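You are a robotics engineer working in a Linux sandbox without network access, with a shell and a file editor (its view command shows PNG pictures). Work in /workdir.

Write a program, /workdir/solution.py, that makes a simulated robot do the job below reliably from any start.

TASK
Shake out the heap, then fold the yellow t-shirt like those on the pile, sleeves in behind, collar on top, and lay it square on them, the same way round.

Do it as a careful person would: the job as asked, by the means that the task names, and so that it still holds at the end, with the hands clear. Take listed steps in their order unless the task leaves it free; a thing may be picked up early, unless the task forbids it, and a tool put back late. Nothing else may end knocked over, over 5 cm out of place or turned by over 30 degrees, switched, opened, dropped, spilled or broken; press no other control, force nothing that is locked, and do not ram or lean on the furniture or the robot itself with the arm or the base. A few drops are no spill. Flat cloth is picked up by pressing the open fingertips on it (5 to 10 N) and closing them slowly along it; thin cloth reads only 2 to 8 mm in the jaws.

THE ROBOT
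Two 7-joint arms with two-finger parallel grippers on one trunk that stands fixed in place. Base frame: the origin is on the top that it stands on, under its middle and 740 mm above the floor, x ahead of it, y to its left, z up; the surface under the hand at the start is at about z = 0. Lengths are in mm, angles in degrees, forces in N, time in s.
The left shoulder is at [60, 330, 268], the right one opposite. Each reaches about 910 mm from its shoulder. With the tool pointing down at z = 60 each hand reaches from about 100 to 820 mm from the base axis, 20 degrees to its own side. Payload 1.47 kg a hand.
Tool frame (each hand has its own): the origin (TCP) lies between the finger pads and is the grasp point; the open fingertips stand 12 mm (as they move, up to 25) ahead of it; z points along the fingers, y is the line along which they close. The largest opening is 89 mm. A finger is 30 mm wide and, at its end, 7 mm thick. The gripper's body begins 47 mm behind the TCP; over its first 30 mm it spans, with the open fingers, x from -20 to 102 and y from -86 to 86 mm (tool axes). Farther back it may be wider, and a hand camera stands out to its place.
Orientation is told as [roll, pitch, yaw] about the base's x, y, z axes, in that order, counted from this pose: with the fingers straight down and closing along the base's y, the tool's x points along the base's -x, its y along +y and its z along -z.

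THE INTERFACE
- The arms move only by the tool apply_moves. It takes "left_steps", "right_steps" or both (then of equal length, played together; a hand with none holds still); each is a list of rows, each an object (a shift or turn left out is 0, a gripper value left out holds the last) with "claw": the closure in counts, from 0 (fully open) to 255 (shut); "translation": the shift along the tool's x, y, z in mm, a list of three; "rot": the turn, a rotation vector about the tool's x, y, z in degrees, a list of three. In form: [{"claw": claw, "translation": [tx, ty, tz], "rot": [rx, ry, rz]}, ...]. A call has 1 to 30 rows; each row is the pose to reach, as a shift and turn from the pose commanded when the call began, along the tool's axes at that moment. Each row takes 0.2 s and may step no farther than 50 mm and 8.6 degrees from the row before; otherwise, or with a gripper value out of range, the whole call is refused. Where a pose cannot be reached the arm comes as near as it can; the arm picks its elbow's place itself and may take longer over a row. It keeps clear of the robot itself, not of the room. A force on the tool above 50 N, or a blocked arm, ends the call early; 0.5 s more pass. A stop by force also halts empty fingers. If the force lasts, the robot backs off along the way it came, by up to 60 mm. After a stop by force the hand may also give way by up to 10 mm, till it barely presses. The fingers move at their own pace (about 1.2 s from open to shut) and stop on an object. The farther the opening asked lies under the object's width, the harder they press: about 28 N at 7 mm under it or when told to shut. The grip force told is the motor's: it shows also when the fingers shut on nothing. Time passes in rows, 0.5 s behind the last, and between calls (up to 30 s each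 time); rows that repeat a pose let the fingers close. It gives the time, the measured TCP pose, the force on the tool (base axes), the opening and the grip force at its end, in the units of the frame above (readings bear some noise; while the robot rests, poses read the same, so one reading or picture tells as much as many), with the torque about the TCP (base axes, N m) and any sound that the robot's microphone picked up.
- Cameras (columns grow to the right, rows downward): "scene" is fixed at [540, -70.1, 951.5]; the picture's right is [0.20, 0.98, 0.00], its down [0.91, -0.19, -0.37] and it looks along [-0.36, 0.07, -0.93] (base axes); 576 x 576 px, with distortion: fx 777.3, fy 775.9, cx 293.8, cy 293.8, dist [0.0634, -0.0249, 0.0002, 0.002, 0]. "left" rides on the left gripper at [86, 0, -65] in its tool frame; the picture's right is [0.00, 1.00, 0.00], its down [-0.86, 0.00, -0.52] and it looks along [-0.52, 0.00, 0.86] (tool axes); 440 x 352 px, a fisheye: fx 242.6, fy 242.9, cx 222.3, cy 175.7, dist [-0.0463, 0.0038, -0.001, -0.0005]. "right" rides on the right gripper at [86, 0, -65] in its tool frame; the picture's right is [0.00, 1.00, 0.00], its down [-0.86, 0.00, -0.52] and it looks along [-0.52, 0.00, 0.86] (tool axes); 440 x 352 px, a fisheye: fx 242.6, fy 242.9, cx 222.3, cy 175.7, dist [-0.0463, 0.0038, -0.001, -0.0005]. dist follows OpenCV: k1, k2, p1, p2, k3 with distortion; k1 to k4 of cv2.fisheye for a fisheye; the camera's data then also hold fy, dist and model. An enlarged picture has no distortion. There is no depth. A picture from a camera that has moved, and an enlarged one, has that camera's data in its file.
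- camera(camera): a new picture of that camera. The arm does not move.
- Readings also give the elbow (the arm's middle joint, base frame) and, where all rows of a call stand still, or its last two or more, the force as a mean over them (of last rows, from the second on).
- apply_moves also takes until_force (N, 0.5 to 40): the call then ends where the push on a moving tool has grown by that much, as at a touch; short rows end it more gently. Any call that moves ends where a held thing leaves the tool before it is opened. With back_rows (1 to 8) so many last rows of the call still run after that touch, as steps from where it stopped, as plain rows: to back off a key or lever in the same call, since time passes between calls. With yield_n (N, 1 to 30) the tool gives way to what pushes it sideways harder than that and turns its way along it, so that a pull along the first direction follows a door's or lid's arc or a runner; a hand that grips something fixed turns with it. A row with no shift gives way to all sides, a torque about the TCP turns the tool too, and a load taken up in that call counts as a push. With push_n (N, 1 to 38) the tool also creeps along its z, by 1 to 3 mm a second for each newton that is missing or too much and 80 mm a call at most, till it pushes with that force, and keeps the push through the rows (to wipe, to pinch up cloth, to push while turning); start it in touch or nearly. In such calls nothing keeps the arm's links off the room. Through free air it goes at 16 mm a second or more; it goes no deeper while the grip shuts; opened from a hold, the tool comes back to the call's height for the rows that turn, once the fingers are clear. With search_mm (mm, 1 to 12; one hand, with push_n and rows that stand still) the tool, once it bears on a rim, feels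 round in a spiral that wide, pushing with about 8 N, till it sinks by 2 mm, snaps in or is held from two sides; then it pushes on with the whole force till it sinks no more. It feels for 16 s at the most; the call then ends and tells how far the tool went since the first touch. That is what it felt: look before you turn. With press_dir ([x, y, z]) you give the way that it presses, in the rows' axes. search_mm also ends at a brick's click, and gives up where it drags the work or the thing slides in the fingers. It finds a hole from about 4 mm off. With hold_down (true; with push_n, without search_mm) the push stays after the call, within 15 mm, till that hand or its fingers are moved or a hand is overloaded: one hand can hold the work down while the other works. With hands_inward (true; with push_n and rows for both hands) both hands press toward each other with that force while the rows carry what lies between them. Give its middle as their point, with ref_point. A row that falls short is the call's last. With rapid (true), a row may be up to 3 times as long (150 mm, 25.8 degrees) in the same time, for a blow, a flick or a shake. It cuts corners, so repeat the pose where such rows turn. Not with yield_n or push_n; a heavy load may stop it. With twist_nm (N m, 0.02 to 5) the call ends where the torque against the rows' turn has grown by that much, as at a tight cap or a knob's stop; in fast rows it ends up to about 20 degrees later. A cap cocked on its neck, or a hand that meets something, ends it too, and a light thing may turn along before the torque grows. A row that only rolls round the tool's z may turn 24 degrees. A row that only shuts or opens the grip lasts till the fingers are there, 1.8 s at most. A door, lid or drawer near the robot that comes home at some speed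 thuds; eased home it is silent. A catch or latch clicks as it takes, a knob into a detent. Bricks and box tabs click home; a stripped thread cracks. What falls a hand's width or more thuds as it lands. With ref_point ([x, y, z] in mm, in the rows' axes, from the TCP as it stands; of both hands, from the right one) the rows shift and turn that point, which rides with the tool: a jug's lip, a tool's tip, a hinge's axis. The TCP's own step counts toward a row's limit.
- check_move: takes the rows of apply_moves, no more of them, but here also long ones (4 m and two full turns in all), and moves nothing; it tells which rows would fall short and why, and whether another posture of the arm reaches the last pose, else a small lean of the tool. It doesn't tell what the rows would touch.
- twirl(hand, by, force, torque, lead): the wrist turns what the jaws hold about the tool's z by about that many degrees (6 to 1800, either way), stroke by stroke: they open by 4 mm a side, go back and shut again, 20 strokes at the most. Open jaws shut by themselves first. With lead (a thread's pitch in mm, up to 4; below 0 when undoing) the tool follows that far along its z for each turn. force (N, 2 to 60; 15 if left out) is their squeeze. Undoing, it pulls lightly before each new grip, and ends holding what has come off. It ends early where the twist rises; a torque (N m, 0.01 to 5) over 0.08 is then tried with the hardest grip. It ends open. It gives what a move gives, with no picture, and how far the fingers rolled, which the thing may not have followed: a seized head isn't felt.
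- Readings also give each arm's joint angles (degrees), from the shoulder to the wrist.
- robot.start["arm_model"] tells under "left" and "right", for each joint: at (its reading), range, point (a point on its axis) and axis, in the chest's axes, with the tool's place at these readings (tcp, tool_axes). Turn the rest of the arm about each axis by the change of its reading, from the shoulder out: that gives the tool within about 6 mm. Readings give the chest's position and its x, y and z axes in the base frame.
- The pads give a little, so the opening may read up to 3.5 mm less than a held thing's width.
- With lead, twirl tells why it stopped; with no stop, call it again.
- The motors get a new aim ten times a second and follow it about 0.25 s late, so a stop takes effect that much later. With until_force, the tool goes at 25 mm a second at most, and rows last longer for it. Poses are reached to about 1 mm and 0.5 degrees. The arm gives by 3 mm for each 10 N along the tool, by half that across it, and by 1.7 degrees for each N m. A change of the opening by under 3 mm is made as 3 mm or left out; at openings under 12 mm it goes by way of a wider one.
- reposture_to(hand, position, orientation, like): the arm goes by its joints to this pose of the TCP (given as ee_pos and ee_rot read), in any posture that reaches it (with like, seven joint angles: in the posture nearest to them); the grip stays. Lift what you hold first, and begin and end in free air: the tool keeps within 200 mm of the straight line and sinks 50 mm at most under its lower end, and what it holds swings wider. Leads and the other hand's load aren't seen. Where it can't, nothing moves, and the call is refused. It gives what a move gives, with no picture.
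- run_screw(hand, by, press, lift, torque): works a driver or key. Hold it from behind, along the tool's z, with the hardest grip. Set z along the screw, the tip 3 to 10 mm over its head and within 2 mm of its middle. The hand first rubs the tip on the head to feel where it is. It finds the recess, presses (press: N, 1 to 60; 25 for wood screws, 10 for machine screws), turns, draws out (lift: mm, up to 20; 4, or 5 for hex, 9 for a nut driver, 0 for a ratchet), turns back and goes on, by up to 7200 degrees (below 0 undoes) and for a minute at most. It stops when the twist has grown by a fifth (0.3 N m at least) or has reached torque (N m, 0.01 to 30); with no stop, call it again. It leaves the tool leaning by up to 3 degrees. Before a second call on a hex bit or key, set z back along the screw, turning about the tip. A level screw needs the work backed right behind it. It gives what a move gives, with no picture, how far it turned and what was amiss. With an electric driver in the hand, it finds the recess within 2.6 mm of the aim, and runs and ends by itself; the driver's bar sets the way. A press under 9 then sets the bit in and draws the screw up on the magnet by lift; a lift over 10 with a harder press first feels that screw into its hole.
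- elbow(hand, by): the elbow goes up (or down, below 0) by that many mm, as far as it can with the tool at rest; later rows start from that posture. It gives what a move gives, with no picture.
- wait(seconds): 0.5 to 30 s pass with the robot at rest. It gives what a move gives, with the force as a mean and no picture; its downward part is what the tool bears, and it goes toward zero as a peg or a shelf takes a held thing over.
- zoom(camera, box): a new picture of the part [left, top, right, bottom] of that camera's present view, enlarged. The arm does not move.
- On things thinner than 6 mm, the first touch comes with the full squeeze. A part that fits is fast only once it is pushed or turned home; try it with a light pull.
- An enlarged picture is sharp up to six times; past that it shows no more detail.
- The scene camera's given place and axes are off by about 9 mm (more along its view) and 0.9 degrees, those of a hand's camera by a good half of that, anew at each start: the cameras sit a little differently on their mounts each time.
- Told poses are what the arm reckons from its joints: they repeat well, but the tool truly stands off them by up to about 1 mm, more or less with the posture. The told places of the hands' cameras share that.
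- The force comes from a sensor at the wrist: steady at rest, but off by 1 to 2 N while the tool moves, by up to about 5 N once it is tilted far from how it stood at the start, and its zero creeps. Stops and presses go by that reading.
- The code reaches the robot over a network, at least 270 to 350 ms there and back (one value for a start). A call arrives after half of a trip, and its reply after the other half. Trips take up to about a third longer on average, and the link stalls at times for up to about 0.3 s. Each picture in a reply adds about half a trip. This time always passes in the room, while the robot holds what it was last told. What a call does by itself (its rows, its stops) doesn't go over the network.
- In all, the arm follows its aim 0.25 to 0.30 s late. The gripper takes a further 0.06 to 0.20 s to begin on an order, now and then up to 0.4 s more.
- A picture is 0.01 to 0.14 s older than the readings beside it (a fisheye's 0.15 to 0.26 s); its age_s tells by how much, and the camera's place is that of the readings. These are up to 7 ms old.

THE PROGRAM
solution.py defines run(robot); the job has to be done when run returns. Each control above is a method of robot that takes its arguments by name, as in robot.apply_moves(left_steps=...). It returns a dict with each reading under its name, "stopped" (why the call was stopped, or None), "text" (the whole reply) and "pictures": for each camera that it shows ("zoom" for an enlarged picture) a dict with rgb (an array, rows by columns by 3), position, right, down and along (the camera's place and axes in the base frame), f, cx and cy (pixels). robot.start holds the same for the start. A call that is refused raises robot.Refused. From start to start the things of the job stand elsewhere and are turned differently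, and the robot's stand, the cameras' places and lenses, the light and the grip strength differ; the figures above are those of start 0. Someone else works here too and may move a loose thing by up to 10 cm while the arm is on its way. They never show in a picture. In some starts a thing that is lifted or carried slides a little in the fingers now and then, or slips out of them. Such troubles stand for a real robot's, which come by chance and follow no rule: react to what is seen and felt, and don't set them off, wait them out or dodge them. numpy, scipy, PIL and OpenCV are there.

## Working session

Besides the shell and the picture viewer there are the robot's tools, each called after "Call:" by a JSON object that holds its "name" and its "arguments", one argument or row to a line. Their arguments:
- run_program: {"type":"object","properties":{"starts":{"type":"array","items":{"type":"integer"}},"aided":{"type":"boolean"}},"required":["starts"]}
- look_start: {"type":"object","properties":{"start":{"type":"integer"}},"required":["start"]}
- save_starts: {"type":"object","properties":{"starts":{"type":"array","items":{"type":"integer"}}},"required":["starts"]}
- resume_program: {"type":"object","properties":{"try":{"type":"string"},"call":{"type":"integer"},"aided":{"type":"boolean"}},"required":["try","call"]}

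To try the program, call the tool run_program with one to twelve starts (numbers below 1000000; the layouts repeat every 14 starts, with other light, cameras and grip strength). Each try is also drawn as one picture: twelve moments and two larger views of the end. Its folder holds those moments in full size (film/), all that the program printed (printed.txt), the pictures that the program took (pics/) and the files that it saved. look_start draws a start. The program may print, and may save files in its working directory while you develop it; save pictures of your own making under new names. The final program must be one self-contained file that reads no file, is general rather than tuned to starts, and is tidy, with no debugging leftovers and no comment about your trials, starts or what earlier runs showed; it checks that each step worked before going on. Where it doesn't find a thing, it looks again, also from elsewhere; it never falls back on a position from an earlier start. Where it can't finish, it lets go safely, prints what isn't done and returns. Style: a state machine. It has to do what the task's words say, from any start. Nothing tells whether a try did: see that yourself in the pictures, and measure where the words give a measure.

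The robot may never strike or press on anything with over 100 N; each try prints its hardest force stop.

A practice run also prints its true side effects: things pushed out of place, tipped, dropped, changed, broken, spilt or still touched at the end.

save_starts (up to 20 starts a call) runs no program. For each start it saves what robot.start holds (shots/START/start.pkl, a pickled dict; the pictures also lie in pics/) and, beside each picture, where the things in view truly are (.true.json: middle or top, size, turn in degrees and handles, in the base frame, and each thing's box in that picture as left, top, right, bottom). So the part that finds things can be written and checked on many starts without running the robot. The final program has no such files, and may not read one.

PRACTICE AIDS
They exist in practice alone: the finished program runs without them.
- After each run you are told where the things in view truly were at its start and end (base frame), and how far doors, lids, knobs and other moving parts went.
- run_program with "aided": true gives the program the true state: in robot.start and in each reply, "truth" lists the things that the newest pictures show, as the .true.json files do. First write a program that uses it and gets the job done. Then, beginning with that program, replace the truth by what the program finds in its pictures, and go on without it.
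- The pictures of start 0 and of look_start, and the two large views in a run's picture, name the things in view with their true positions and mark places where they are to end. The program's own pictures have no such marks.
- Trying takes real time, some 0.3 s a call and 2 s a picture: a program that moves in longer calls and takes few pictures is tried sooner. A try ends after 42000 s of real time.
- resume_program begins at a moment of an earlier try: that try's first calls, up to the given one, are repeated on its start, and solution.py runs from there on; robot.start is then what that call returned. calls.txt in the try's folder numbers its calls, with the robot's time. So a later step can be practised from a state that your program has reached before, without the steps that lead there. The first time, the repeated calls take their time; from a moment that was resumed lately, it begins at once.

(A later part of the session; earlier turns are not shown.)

```bash
cd /workdir && for d in runs/037_*; do sed -n '/Traceback/q;p' $d/log.txt | cut -c1-420 | grep -v '^$'; done
```

```text
sed: can't read runs/037_*/log.txt: No such file or directory
```

```bash
cd /workdir && for d in runs/038_*{238,210,42,84,114}; do sed -n '/Traceback/q;p' $d/log.txt | cut -c1-330 | grep -v '^$'; done
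```

```text
start 238 None
== survey
  like [ 50. -16.   8. 101. -11.  87.  58.]
   #1 t=4.8 [3] repos l [313, 0, 447] F[0, 0, 0] o88.8 r [391, -248, 331] F[0, 0, 0] o88.8  
      [[47.0, -16.0, 11.0, 100.0, -10.0, 88.0, 57.0], [32.0, 345.0, 564.0], [-54.0, -46.0, 45.0, 123.0, 30.0, 92.0, 163.0], [-17.0, -160.0, 500.0]]
  like [ -6.  -7.  -0. 102.  -0.  85.  -6.]
   #2 t=10.1 [6] repos l [313, -1, 448] F[0, 0, 0] o88.8 r [419, -294, 396] F[0, 0, 0] o88.8 stopped (right hand): the arm was blocked (forearm on something outside); the commanded pose is now the measur 
      [[47.0, -16.0, 11.0, 100.0, -10.0, 88.0, 57.0], [32.0, 345.0, 564.0], [-38.0, -30.0, 29.0, 114.0, 18.0, 90.0, 88.0], [-9.0, -242.0, 544.0]]
   #3 t=13.7 [8] apply l [312, -1, 448] F[0, 0, 0] o88.8 r [500, -380, 366] F[0, 0, 0] o88.8  
      [[47.0, -16.0, 11.0, 100.0, -10.0, 88.0, 57.0], [32.0, 345.0, 564.0], [-27.0, -7.0, 19.0, 101.0, 2.0, 85.0, -9.0], [81.0, -321.0, 565.0]]
      plan worst 30 now 126 elbow err 1 120 lean [ 15.  -0. 180.] [ 4.  3. 81.]
start 210 None
== survey
  like [ 50. -16.   8. 101. -11.  87.  58.]
   #1 t=4.8 [3] repos l [313, 0, 447] F[0, 0, 0] o89.0 r [394, -244, 305] F[0, 0, 0] o89.0  
      [[49.0, -16.0, 9.0, 100.0, -10.0, 88.0, 57.0], [34.0, 347.0, 564.0], [-61.0, -53.0, 50.0, 126.0, 38.0, 93.0, 157.0], [-7.0, -124.0, 472.0]]
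  like [ -6.  -7.  -0. 102.  -0.  85.  -6.]
   #2 t=8.3 [5] repos l [313, 0, 447] F[0, 0, 0] o89.0 r [415, -288, 401] F[0, 0, 0] o89.0 stopped (right hand): the arm was blocked (forearm on something outside); the commanded pose is now the measur 
      [[49.0, -16.0, 9.0, 100.0, -10.0, 88.0, 57.0], [34.0, 347.0, 564.0], [-40.0, -32.0, 29.0, 114.0, 22.0, 90.0, 79.0], [-14.0, -234.0, 540.0]]
   #3 t=11.7 [7] apply l [313, 0, 447] F[0, 0, 0] o89.0 r [500, -380, 365] F[0, 0, 0] o89.0  
      [[49.0, -16.0, 9.0, 100.0, -10.0, 88.0, 57.0], [34.0, 347.0, 564.0], [-30.0, -7.0, 22.0, 101.0, 3.0, 85.0, -9.0], [82.0, -320.0, 565.0]]
      plan worst 30 now 119 elbow err 1 130 lean [ 15.  -0. 180.] [ 6.  5. 88.]
start 42 None
== survey
  like [ 50. -16.   8. 101. -11.  87.  58.]
   #1 t=4.7 [3] repos l [313, 0, 447] F[0, 0, 0] o88.9 r [396, -240, 366] F[0, 0, 0] o88.9  
      [[49.0, -16.0, 9.0, 100.0, -10.0, 88.0, 57.0], [34.0, 348.0, 564.0], [-63.0, -49.0, 47.0, 115.0, 34.0, 100.0, 159.0], [6.0, -136.0, 487.0]]
  like [ -6.  -6.  -0. 102.  -0.  85.  -6.]
   #2 t=9.0 [5] repos l [313, 0, 447] F[0, 0, 0] o88.9 r [417, -309, 430] F[0, 0, 0] o88.9 stopped (right hand): the arm was blocked (forearm on something outside); the commanded pose is now the measur 
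      [[49.0, -16.0, 9.0, 100.0, -10.0, 87.0, 57.0], [34.0, 348.0, 564.0], [-41.0, -30.0, 28.0, 109.0, 19.0, 94.0, 78.0], [-4.0, -242.0, 545.0]]
   #3 t=12.4 [7] apply l [312, 0, 447] F[0, 0, 0] o88.9 r [500, -380, 365] F[0, 0, 0] o88.9  
      [[49.0, -16.0, 9.0, 100.0, -10.0, 87.0, 57.0], [34.0, 348.0, 564.0], [-30.0, -7.0, 22.0, 102.0, 3.0, 85.0, -9.0], [81.0, -320.0, 565.0]]
      plan worst 30 now 129 elbow err 0 116 lean [ 15.  -0. 180.] [ 6.  4. 88.]
start 84 None
== survey
  like [ 50. -16.   8. 101. -11.  87.  58.]
   #1 t=4.7 [3] repos l [314, 0, 447] F[0, 0, 0] o88.7 r [397, -237, 364] F[0, 0, 0] o88.7  
      [[45.0, -16.0, 12.0, 100.0, -9.0, 87.0, 57.0], [30.0, 345.0, 564.0], [-62.0, -48.0, 47.0, 116.0, 34.0, 100.0, 160.0], [4.0, -139.0, 490.0]]
  like [ -6.  -6.  -0. 102.  -0.  85.  -6.]
   #2 t=8.3 [5] repos l [314, 0, 447] F[0, 0, 0] o88.7 r [418, -304, 428] F[0, 0, 0] o88.7 stopped (right hand): the arm was blocked (forearm on something outside); the commanded pose is now the measur 
      [[45.0, -16.0, 12.0, 100.0, -9.0, 87.0, 56.0], [30.0, 345.0, 564.0], [-41.0, -30.0, 28.0, 109.0, 20.0, 94.0, 80.0], [-3.0, -244.0, 546.0]]
   #3 t=11.8 [7] apply l [313, 0, 447] F[0, 0, 0] o88.7 r [501, -380, 365] F[0, 0, 0] o88.7  
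      [[45.0, -16.0, 12.0, 100.0, -9.0, 87.0, 57.0], [30.0, 345.0, 564.0], [-29.0, -7.0, 21.0, 101.0, 2.0, 85.0, -9.0], [82.0, -320.0, 565.0]]
      plan worst 30 now 130 elbow err 0 114 lean [ 15.  -0. 180.] [ 6.  5. 87.]
start 114 None
== survey
  like [ 50. -16.   8. 101. -11.  87.  58.]
   #1 t=4.5 [3] repos l [314, 0, 447] F[0, 0, 0] o88.8 r [322, -332, 365] F[0, 0, 0] o88.8  
      [[48.0, -16.0, 10.0, 100.0, -10.0, 87.0, 57.0], [33.0, 346.0, 564.0], [63.0, -57.0, -33.0, 127.0, -28.0, 103.0, -143.0], [-14.0, -540.0, 466.0]]
  like [ -6.  -7.  -0. 102.  -0.  85.  -6.]
   #2 t=8.3 [5] repos l [314, 0, 447] F[0, 0, 0] o88.8 r [500, -380, 364] F[0, 0, 0] o88.8  
      [[48.0, -16.0, 10.0, 100.0, -10.0, 87.0, 57.0], [33.0, 346.0, 564.0], [-5.0, -6.0, -2.0, 102.0, -0.0, 85.0, -6.0], [79.0, -333.0, 565.0]]
   #3 t=9.4 [6] apply l [314, 0, 448] F[0, 0, 0] o88.8 r [500, -380, 366] F[0, 0, 0] o88.8  
      [[48.0, -16.0, 10.0, 100.0, -10.0, 88.0, 57.0], [33.0, 346.0, 564.0], [-5.0, -6.0, -2.0, 101.0, -0.0, 85.0, -6.0], [79.0, -333.0, 565.0]]
      plan worst 30 now 158 elbow err 1 1 lean [ 15.   0. 180.] [ -0.   0. 180.]
```

View /workdir/runs/038_start238/film.png

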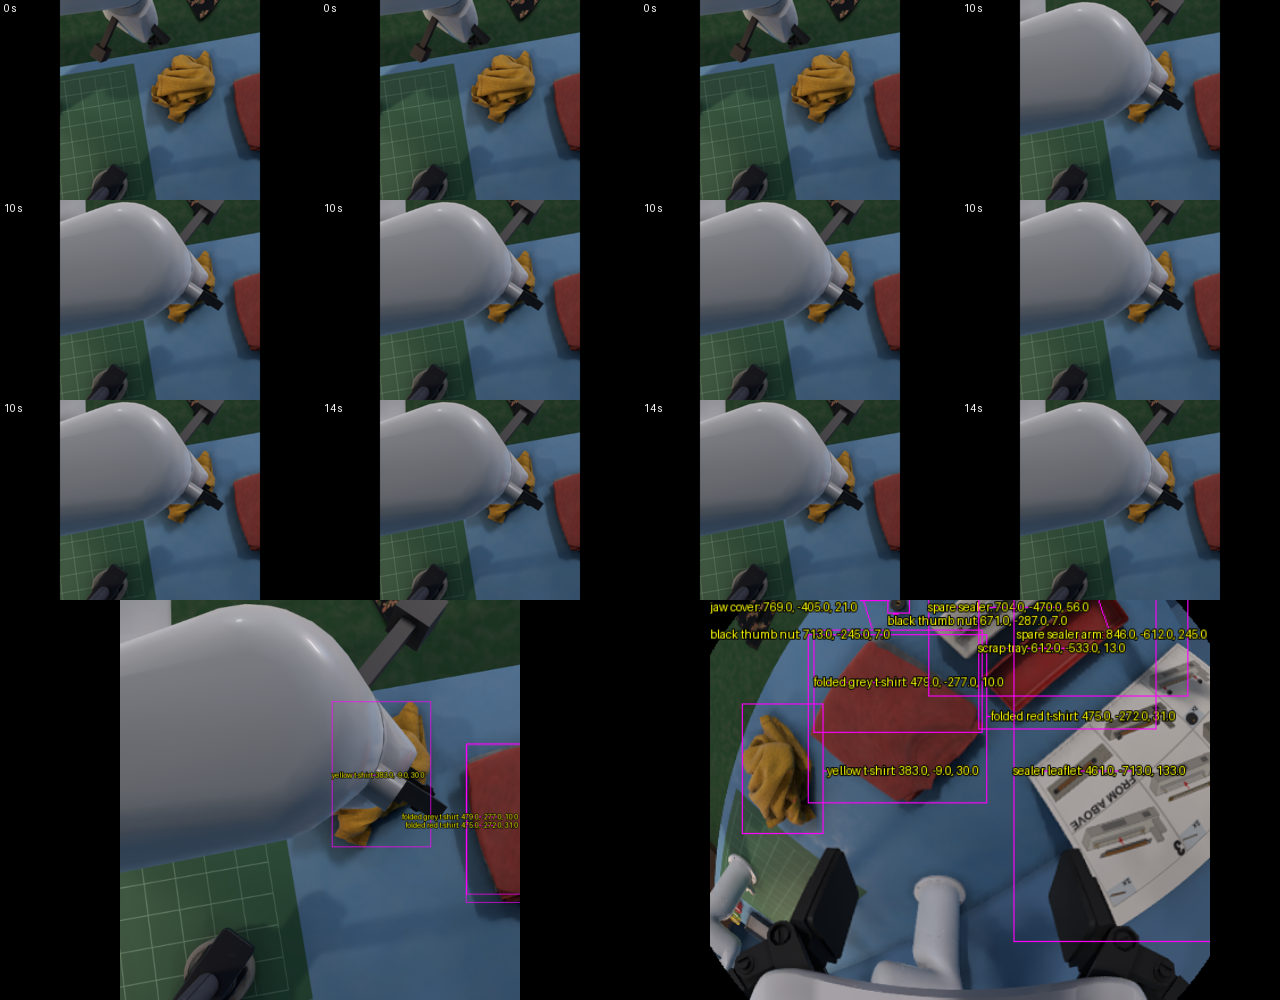

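```bash
cd /workdir && wc -l src/* && cat build.sh && cat src/p0_head.py src/p1_motion.py
```

```text
   51 src/p0_head.py
  381 src/p1_motion.py
  379 src/p2_vision.py
  809 src/p3_task.py
 1620 total
#!/bin/bash
# build.sh final | build.sh dev [extra.py]
cd /workdir
if [ "$1" = final ]; then cat src/p?_*.py > solution.py; else cat src/p?_*.py dev/hook.py $2 > solution.py; fi
"""Shake out the yellow t-shirt, fold it like those on the pile and lay it on them.

Lengths are in mm and angles in degrees. Work is done in the table's frame: the base frame turned
about z so that x points straight at the table's far edge.
"""
import itertools
from collections import Counter
from contextlib import suppress
from dataclasses import dataclass, field, replace

import cv2
import numpy as np
from scipy.spatial.transform import Rotation

HANDS = ("left", "right")
SIDE = {"left": 1, "right": -1}
OTHER = {"left": "right", "right": "left"}


def unit(v):
    return np.asarray(v, float) / (np.linalg.norm(v) + 1e-9)


def bearing(v):
    return float(np.degrees(np.arctan2(v[1], v[0])))


def heading(angle):
    return np.array([np.cos(np.radians(angle)), np.sin(np.radians(angle))])


def leftward(v):
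    return np.array([-v[1], v[0]])


def turned(v, angle):
    return heading(bearing(v) + angle) * np.linalg.norm(v)


def nearest(angle, to, period=360):
    """The angle that equals `angle` up to whole periods and lies nearest to `to`."""
    return to + (angle - to + period / 2) % period - period / 2


def angle_between(a, b):
    return nearest(bearing(b) - bearing(a), 0)


class Setback(Exception):
    """A step did not work; the scene has to be looked at anew."""


# ---------------------------------------------------------------------------------------------
# Arms: a model that foresees postures and clearances, and the moves built on it.
# A pose is [x, y, z, lean x, lean y, yaw]: where the fingertips are and which way they point.

TOOL_DOWN = np.diag([-1.0, 1.0, -1.0])
FINGER = 25.0           # fingertips ahead of the TCP
FINGER_CORNER = 11.0    # half the width of a fingertip
ELBOW_RANGE = (42, 178)
WANTED_GAP = 22.0
WALL = 680.0            # free room behind the table's far edge
MOST_ROWS = 30
HAND_BALLS = np.array([  # x, y, z from the fingertips in tool axes, and radius
    [0, 0, -272, 48], [0, 0, -210, 42], [0, 0, -155, 42], [0, 28, -112, 38], [0, -28, -112, 38],
    [88, 0, -97, 24], [52, 0, -125, 14], [-42, 0, -108, 22],
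    [0, 44, -62, 24], [0, -44, -62, 24], [0, 0, -24, 26]], float)
BALL_RADII = np.r_[82, 82, 74, 74, 55, 55, 56, 56, 50, 48, 48, 48, 48, HAND_BALLS[:, 3]]
STAND, UPPER_ARM, WRIST, HAND, FINGERS = 4, 6, 10, 13, -3   # where these parts end or begin among the balls
MAST_BALLS = np.array([[0, 0, 15, 56], [8, 0, 62, 46]]
                      + [[-5 - 0.07 * h, 0, 100 + h, 30] for h in range(0, 650, 50)], float)
LEAN_GRID = np.array([(a, b) for a in range(-32, 33, 8) for b in range(-32, 33, 8)
                      if np.hypot(a, b) <= 34], float)
MOST_LEAN = 66.0
PILE_TOP = 40.0


def tool_axes(poses):
    poses = np.atleast_2d(poses)
    zero = np.zeros(len(poses))
    lean = Rotation.from_rotvec(np.c_[poses[:, 4], -poses[:, 3], zero], degrees=True)
    yaw = Rotation.from_rotvec(np.c_[zero, zero, poses[:, 5]], degrees=True)
    return (lean * yaw).as_matrix() @ TOOL_DOWN


def tcp_of(pose):
    """The TCP that brings the lowest corner of the fingertips to the pose's height."""
    axes = tool_axes(pose)[0]
    return pose[:3] - FINGER * axes[:, 2] + [0, 0, FINGER_CORNER * abs(axes[2, 0])]


def turn_between(a, b):
    """How far the tool turns on the way from one pose to another."""
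    straight = Rotation.from_matrix(tool_axes(a)[0].T @ tool_axes(b)[0]).magnitude()
    return max(np.degrees(straight), np.linalg.norm(b[3:] - a[3:]))


def gaps(centres, radii, other_centres, other_radii):
    """Smallest gap between each set of balls and each of the other sets."""
    a = centres.reshape(-1, 3).astype(np.float32)
    b = other_centres.reshape(-1, 3).astype(np.float32)
    square = (a * a).sum(1)[:, None] + (b * b).sum(1) - 2 * a @ b.T
    apart = np.sqrt(np.maximum(square, 0)).reshape(len(centres), len(radii), len(other_centres), -1)
    return ((apart - other_radii.astype(np.float32)).min(3) - radii[:, None]).min(1)


def arm_gaps(left_balls, right_balls):
    """The gaps between postures of the two arms, with room for elbows and wrists to stray."""
    padded = np.r_[BALL_RADII[UPPER_ARM:HAND] + 12, BALL_RADII[HAND:]]
    return np.minimum(gaps(left_balls, BALL_RADII, right_balls, BALL_RADII),
                      gaps(left_balls[:, UPPER_ARM:], padded, right_balls[:, UPPER_ARM:], padded))


class Arm:
    """Kinematics of one arm, for many postures at once."""

    def __init__(self, model, chest, frame):
        self.zero = np.array(model["at"], float)
        self.limits = np.array(model["range"], float)
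        self.limits[3] = ELBOW_RANGE
        self.points = (np.array(model["point"]) + chest) @ frame.T
        self.axes = np.array([unit(a) for a in model["axis"]]) @ frame.T
        self.tool = frame @ np.array(model["tool_axes"]).T
        self.tip = frame @ (np.array(model["tcp"]) + chest) + FINGER * self.tool[:, 2]
        self.skews = np.array([np.cross(np.eye(3), a) for a in self.axes])
        self.shoulder = self.points[0]

    def chain(self, joints):
        turn = np.radians(joints - self.zero)[:, :, None, None]
        steps = np.eye(3) + np.sin(turn) * self.skews + (1 - np.cos(turn)) * (self.skews @ self.skews)
        rot = np.broadcast_to(np.eye(3), (len(joints), 3, 3))
        place, last = np.zeros((len(joints), 3)), np.zeros(3)
        points, axes = [], []
        for i in range(7):
            place = place + rot @ (self.points[i] - last)
            last = self.points[i]
            points.append(place)
            axes.append(rot @ self.axes[i])
            rot = rot @ steps[:, i]
        return np.stack(points, 1), np.stack(axes, 1), place + rot @ (self.tip - last), rot @ self.tool

    def follow(self, joints, start, goals, pieces=4):
        """The postures in which straight moves to the goal poses end, and by how far they miss."""
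        joints = np.tile(joints, (len(goals), 1))
        for share in [*np.linspace(0, 1, pieces + 1)[1:], 1, 1]:
            poses = start + share * (goals - start)
            points, axes, tip, tool = self.chain(joints)
            twist = np.cross(tool, tool_axes(poses), axis=1).sum(2) / 2
            error = np.c_[(poses[:, :3] - tip) / 300, twist]
            jacobian = np.concatenate([np.cross(axes, tip[:, None] - points) / 300, axes], 2)
            gram = jacobian.transpose(0, 2, 1) @ jacobian + 2e-3 * np.eye(6)
            joints = joints + np.degrees(jacobian @ np.linalg.solve(gram, error[..., None]))[..., 0]
        return joints, 300 * np.linalg.norm(error, axis=1)

    def upright(self, pose):
        """The posture with the elbow on top that reaches a pose."""
        azimuth = bearing(pose[:2] - self.shoulder[:2])
        joints = np.array([0.0, 0, 0, 110, 0, 70, 0])
        joints[0] = self.axes[0, 2] * (azimuth - bearing(self.chain(joints[None])[2][0] - self.shoulder))
        seed = np.r_[self.chain(joints[None])[2][0], 0, 0, azimuth + 180]
        return self.follow(joints, seed, pose[None], 12)[0][0]

    def easy_lean(self, xy):
        """The hand leans to reach far out, and the other way to work close to its own stand."""
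        out = np.asarray(xy) - self.shoulder[:2]
        return unit(out) * np.interp(np.linalg.norm(out), [90, 230, 620, 905], [-45, 0, 0, 58])

    def balls(self, joints):
        points, axes, tip, tool = self.chain(joints)
        shoulder, bend, elbow, wrist = (points[:, i] for i in (0, 2, 3, 4))
        forearm = ((wrist - elbow) * axes[:, 4]).sum(1)[:, None] * axes[:, 4]
        arm = [shoulder * [1, 1, 0.2], shoulder * [1, 1, 0.55],
               shoulder + 48 * axes[:, 1], shoulder - 48 * axes[:, 1],
               0.62 * shoulder + 0.38 * bend, 0.3 * shoulder + 0.7 * bend,
               elbow + 35 * axes[:, 3], elbow - 35 * axes[:, 3],
               wrist - 0.75 * forearm, wrist - 0.5 * forearm, wrist - 0.25 * forearm,
               wrist + 28 * axes[:, 5], wrist - 28 * axes[:, 5]]
        hand = tip[:, None] + HAND_BALLS[:, :3] @ tool.transpose(0, 2, 1)
        return np.concatenate([np.stack(arm, 1), hand], 1)


@dataclass
class Aim:
    """Where one hand is to go. The lean is only a wish; without one the hand keeps its lean."""
    xy: object
    z: float
    yaw: float
    lean: object = (0, 0)
    level: bool = False     # both fingertips have to stay equally high
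    leeway: float = 20.0    # how readily the lean may differ from the wish


@dataclass
class Leg:
    """A straight stretch of motion of one or both hands."""
    aims: dict = field(default_factory=dict)
    jaws: dict = field(default_factory=dict)    # openings
    pace: float = 46                            # mm a row
    rest: int = 0                               # rows to stay at the end


@dataclass
class Plan:
    poses: dict
    joints: dict
    stations: list = field(default_factory=list)    # (leg, the poses along it)
    cost: float = 0.0
    worst: float = np.inf                           # least clearance, or less if out of reach
    safe: bool = True


class Arms:
    """Plans and plays the moves of both arms."""

    def __init__(self, robot):
        self.robot = robot
        self.reading = robot.start
        self.set_room(0.0, None, None)

    def set_room(self, angle, edge, pile):
        """Turn the frame to the table; its far edge and the pile bound the free room."""
        start = self.robot.start
        self.frame = Rotation.from_euler("z", -angle, degrees=True).as_matrix()
        self.arm = {h: Arm(start["arm_model"][h], np.array(start["chest position"]), self.frame)
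                    for h in HANDS}
        self.mast = MAST_BALLS[:, :3] @ self.frame.T
        self.edge, self.pile = edge, pile
        self.pose = {h: self.measured(h) for h in HANDS}

    def joints(self, hand):
        return np.array(self.reading[hand + "_joint angles"], float)

    def opening(self, hand):
        return self.reading[hand + "_opening"]

    def measured(self, hand, yaw_near=None):
        rot = Rotation.from_euler("xyz", self.reading[hand + "_ee_rot"], degrees=True).as_matrix()
        axes = self.frame @ rot @ TOOL_DOWN
        tip = self.frame @ self.reading[hand + "_ee_pos"] + FINGER * axes[:, 2]
        tip[2] -= FINGER_CORNER * abs(axes[2, 0])
        lean = unit(axes[:2, 2]) * np.degrees(np.arctan2(np.hypot(*axes[:2, 2]), -axes[2, 2]))
        spin = TOOL_DOWN @ tool_axes(np.r_[tip, lean, 0])[0].T @ axes @ TOOL_DOWN
        if yaw_near is None:
            yaw_near = self.easy_yaw(hand, tip) + SIDE[hand] * self.joints(hand)[6]
        return np.r_[tip, lean, nearest(bearing(spin[:, 0]), yaw_near)]

    def easy_yaw(self, hand, xy):
        """The yaw at which the wrist is in the middle of its range."""
        return bearing(np.asarray(xy)[:2] - self.arm[hand].shoulder[:2]) + 180

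    def yaws(self, hand, xy, closing):
        """The two yaws at which the fingers close along a direction."""
        first = nearest(bearing(closing) - 90, self.easy_yaw(hand, xy), 180)
        return first, nearest(first + 180, self.easy_yaw(hand, xy))

    def room_gap(self, balls):
        """Clearance of each posture from the table, the things on it, the wall and its own stand."""
        moving, radii = balls[:, STAND:], BALL_RADII[STAND:]
        gap = gaps(moving, radii, self.mast[None], MAST_BALLS[:, 3])[:, 0]
        own = np.linalg.norm(balls[:, WRIST:, None] - balls[:, None, :STAND], axis=3)
        own[:, FINGERS:] -= 13
        gap = np.minimum(gap, (own - BALL_RADII[WRIST:, None] - BALL_RADII[:STAND]).min((1, 2)))
        own = np.linalg.norm(balls[:, HAND:, None] - balls[:, None, STAND:UPPER_ARM], axis=3)
        gap = np.minimum(gap, (own - BALL_RADII[HAND:, None] - BALL_RADII[STAND:UPPER_ARM]).min((1, 2)) + 8)
        above = moving[..., 2] - radii
        gap = np.minimum(gap, above[:, :-1].min(1) + 8)
        if self.pile is not None:
            beyond = self.pile.centre[1] - moving[..., 1] + radii
            behind = moving[..., 0] - radii - (self.edge - WALL)
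            low = np.maximum(150 - beyond, above - 120)
            tall = np.maximum(380 - beyond, above - 500)
            back = np.maximum.reduce([200 - beyond, above - 320, behind - 280])
            pile = 3 * np.maximum(self.pile.outside(moving[..., :2]) - radii - 6, above - PILE_TOP + 14)
            gap = np.minimum(gap, np.minimum.reduce([behind, low, tall, back, pile]).min(1))
        return gap

    def _choices(self, hand, plan, aim):
        """Candidate poses for a hand's next station with their postures, balls, costs and margins."""
        arm, pose, joints = self.arm[hand], plan.poses[hand], plan.joints[hand]
        if aim is None:
            return pose[None], joints[None], arm.balls(joints[None]), np.zeros(1), np.full(1, np.inf)
        if aim.lean is None:
            leans = wish = pose[None, 3:5]
        elif aim.level:
            wish = aim.lean
            leans = np.arange(-56, 57, 4.0)[:, None] * heading(aim.yaw)
        else:
            wish = aim.lean
            leans = LEAN_GRID + wish
            leans = leans[np.linalg.norm(leans, axis=1) < MOST_LEAN]
        goals = np.array([[*aim.xy, aim.z, *lean, aim.yaw] for lean in leans])
        postures, miss = arm.follow(joints, pose, goals)
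        balls = arm.balls(postures)
        slack = np.minimum(postures - arm.limits[:, 0], arm.limits[:, 1] - postures).min(1)
        halfway = arm.balls((joints + postures) / 2)
        margin = np.minimum.reduce([self.room_gap(balls), self.room_gap(halfway), 4 * slack, 30 - 5 * miss])
        cost = (((leans - wish) / aim.leeway) ** 2 + ((leans - pose[3:5]) / 30) ** 2).sum(1)
        cost += (((postures - joints) / 80) ** 2).sum(1) + (np.maximum(WANTED_GAP - margin, 0) / 7) ** 2
        return goals, postures, balls, cost, margin

    def clearance(self):
        balls = [self.arm[h].balls(self.joints(h)[None]) for h in HANDS]
        return min(arm_gaps(*balls)[0, 0], *(self.room_gap(b)[0] for b in balls))

    def plan(self, legs, least=-9):
        """Choose the leans along some legs so that the arms reach and stay clear."""
        plan = Plan(dict(self.pose), {h: self.joints(h) for h in HANDS})
        least = min(least, self.clearance() - 3)
        for leg in legs:
            start = dict(plan.poses)
            shifts = {h: np.r_[a.xy, a.z, a.yaw] - start[h][[0, 1, 2, 5]] for h, a in leg.aims.items()}
            pieces = max([1] + [round(np.linalg.norm(s * [1, 1, 1, 2]) / 100) for s in shifts.values()])
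            poses = []
            for share in np.arange(1, pieces + 1) / pieces:
                aims = {}
                for h, a in leg.aims.items():
                    x, y, z, yaw = start[h][[0, 1, 2, 5]] + share * shifts[h]
                    lean = None if a.lean is None else self.arm[h].easy_lean((x, y)) + a.lean
                    aims[h] = Aim((x, y), z, yaw, lean, a.level and share == 1, a.leeway)
                left, right = (self._choices(h, plan, aims.get(h)) for h in HANDS)
                between = arm_gaps(left[2], right[2])
                cost = left[3][:, None] + right[3] + (np.maximum(WANTED_GAP - between, 0) / 7) ** 2
                i, j = np.unravel_index(cost.argmin(), cost.shape)
                joints = {"left": left[1][i], "right": right[1][j]}
                passing = arm_gaps(*(self.arm[h].balls(np.linspace(plan.joints[h], joints[h], 5)[1:])
                                     for h in HANDS))
                plan.poses, plan.joints = {"left": left[0][i], "right": right[0][j]}, joints
                plan.cost += cost[i, j]
                plan.worst = min(plan.worst, passing.diagonal().min(), left[4][i], right[4][j])
                if plan.worst < least:
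                    plan.safe = False
                    return plan
                poses.append(plan.poses)
            plan.stations.append((leg, poses))
        return plan

    def best(self, options, legs_of, least=0):
        """The option whose legs are the easiest for the arms, or None if none is safe."""
        plans = [self.plan(legs_of(option), least) for option in options]
        costs = [(plan.cost, i) for i, plan in enumerate(plans) if plan.safe]
        return options[min(costs)[1]] if costs else None

    def keeps(self, legs, least):
        """Whether some legs keep a clearance."""
        return self.plan(legs, least).worst >= least

    def _rows(self, legs, rapid):
        """The poses and openings of each row along some legs."""
        plan = self.plan(legs)
        if not plan.safe:
            raise Setback("a move is out of reach or too tight")
        hands = [h for h in HANDS if any(h in leg.aims or h in leg.jaws for leg in legs)]
        rows, last = [], self.pose
        turn_limit = 22 if rapid else 7.8
        for leg, stations in plan.stations:
            line = [last] + stations
            lengths = [max(max(np.linalg.norm(tcp_of(b[h]) - tcp_of(a[h])) / leg.pace,
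                               turn_between(a[h], b[h]) / turn_limit, 1e-3) for h in hands)
                       for a, b in zip(line, stations)]
            marks = np.r_[0, np.cumsum(lengths)]
            count = max(1, int(np.ceil(marks[-1] - 0.01)))
            for mark in np.r_[np.linspace(0, marks[-1], count + 1)[1:], [marks[-1]] * leg.rest]:
                poses = {h: np.array([np.interp(mark, marks, values)
                                      for values in zip(*(p[h] for p in line))]) for h in hands}
                rows.append((poses, leg.jaws))
            last = stations[-1]
        return rows

    def _steps(self, rows):
        """The same as the robot takes them: from the present poses and in the tools' axes."""
        steps = {}
        for hand in rows[0][0]:
            axes, tcp = tool_axes(self.pose[hand])[0], tcp_of(self.pose[hand])
            steps[hand + "_steps"] = []
            for poses, jaws in rows:
                turn = Rotation.from_matrix(axes.T @ tool_axes(poses[hand])[0])
                row = {"translation": (axes.T @ (tcp_of(poses[hand]) - tcp)).tolist(),
                       "rot": turn.as_rotvec(degrees=True).tolist()}
                if hand in jaws:
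                    row["claw"] = int(round(np.interp(jaws[hand], [0, 8.1, 88.8], [255, 230, 0])))
                steps[hand + "_steps"].append(row)
        return steps

    def reaches(self, legs):
        """Whether the robot itself finds that some rapid legs are within reach."""
        return (self.plan(legs).safe
                and "fall short" not in self.robot.check_move(**self._steps(self._rows(legs, True)))["text"])

    def move(self, legs, **stops):
        """Play some legs; tells whether they ended at the force asked for."""
        rows = self._rows(legs, stops.get("rapid"))
        size = int(np.ceil(len(rows) / np.ceil(len(rows) / MOST_ROWS)))
        return any(self._play(rows[first:first + size], stops) for first in range(0, len(rows), size))

    def _play(self, rows, stops):
        self.reading = self.robot.apply_moves(**self._steps(rows), **stops)
        stopped, short = self.reading["stopped"], False
        for hand, goal in rows[-1][0].items():
            pose = self.measured(hand, goal[5])
            give = 0.5 * np.linalg.norm(self.reading[hand + "_contact_force"])
            missed = np.linalg.norm((pose - goal) * [1, 1, 0.4, 2, 2, 2]) > 10 + give
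            self.pose[hand] = self.measured(hand) if missed else pose if stopped else goal
            short |= missed
        if stopped and "until_force" in stops and "left the tool" not in stopped:
            return True
        if stopped or short:
            raise Setback(stopped or "an arm fell short")
        return False

    def swing_gap(self, hand, posture, other_posture):
        """The least clearance while an arm goes to a posture by its joints."""
        way = self.arm[hand].balls(np.linspace(self.joints(hand), posture, 12))
        other = self.arm[OTHER[hand]].balls(other_posture[None])
        return min(gaps(way, BALL_RADII, other, BALL_RADII)[1:].min(), self.room_gap(way)[1:].min() + 10)

    def settle(self, hand, pose):
        """Bring an empty hand to a pose by its joints, with the elbow on top, unless it stands so."""
        posture = self.arm[hand].upright(pose)
        if np.abs(posture - self.joints(hand)).max() < 12:
            return True
        if self.swing_gap(hand, posture, self.joints(OTHER[hand])) < 0:
            return False
        rot = Rotation.from_matrix(self.frame.T @ tool_axes(pose)[0] @ TOOL_DOWN)
        try:
            self.reading = self.robot.reposture_to(
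                hand=hand, position=(self.frame.T @ tcp_of(pose)).tolist(),
                orientation=rot.as_euler("xyz", degrees=True).tolist(), like=posture.tolist())
        except self.robot.Refused:
            return False
        self.pose[hand] = self.measured(hand)
        return not self.reading["stopped"]
```

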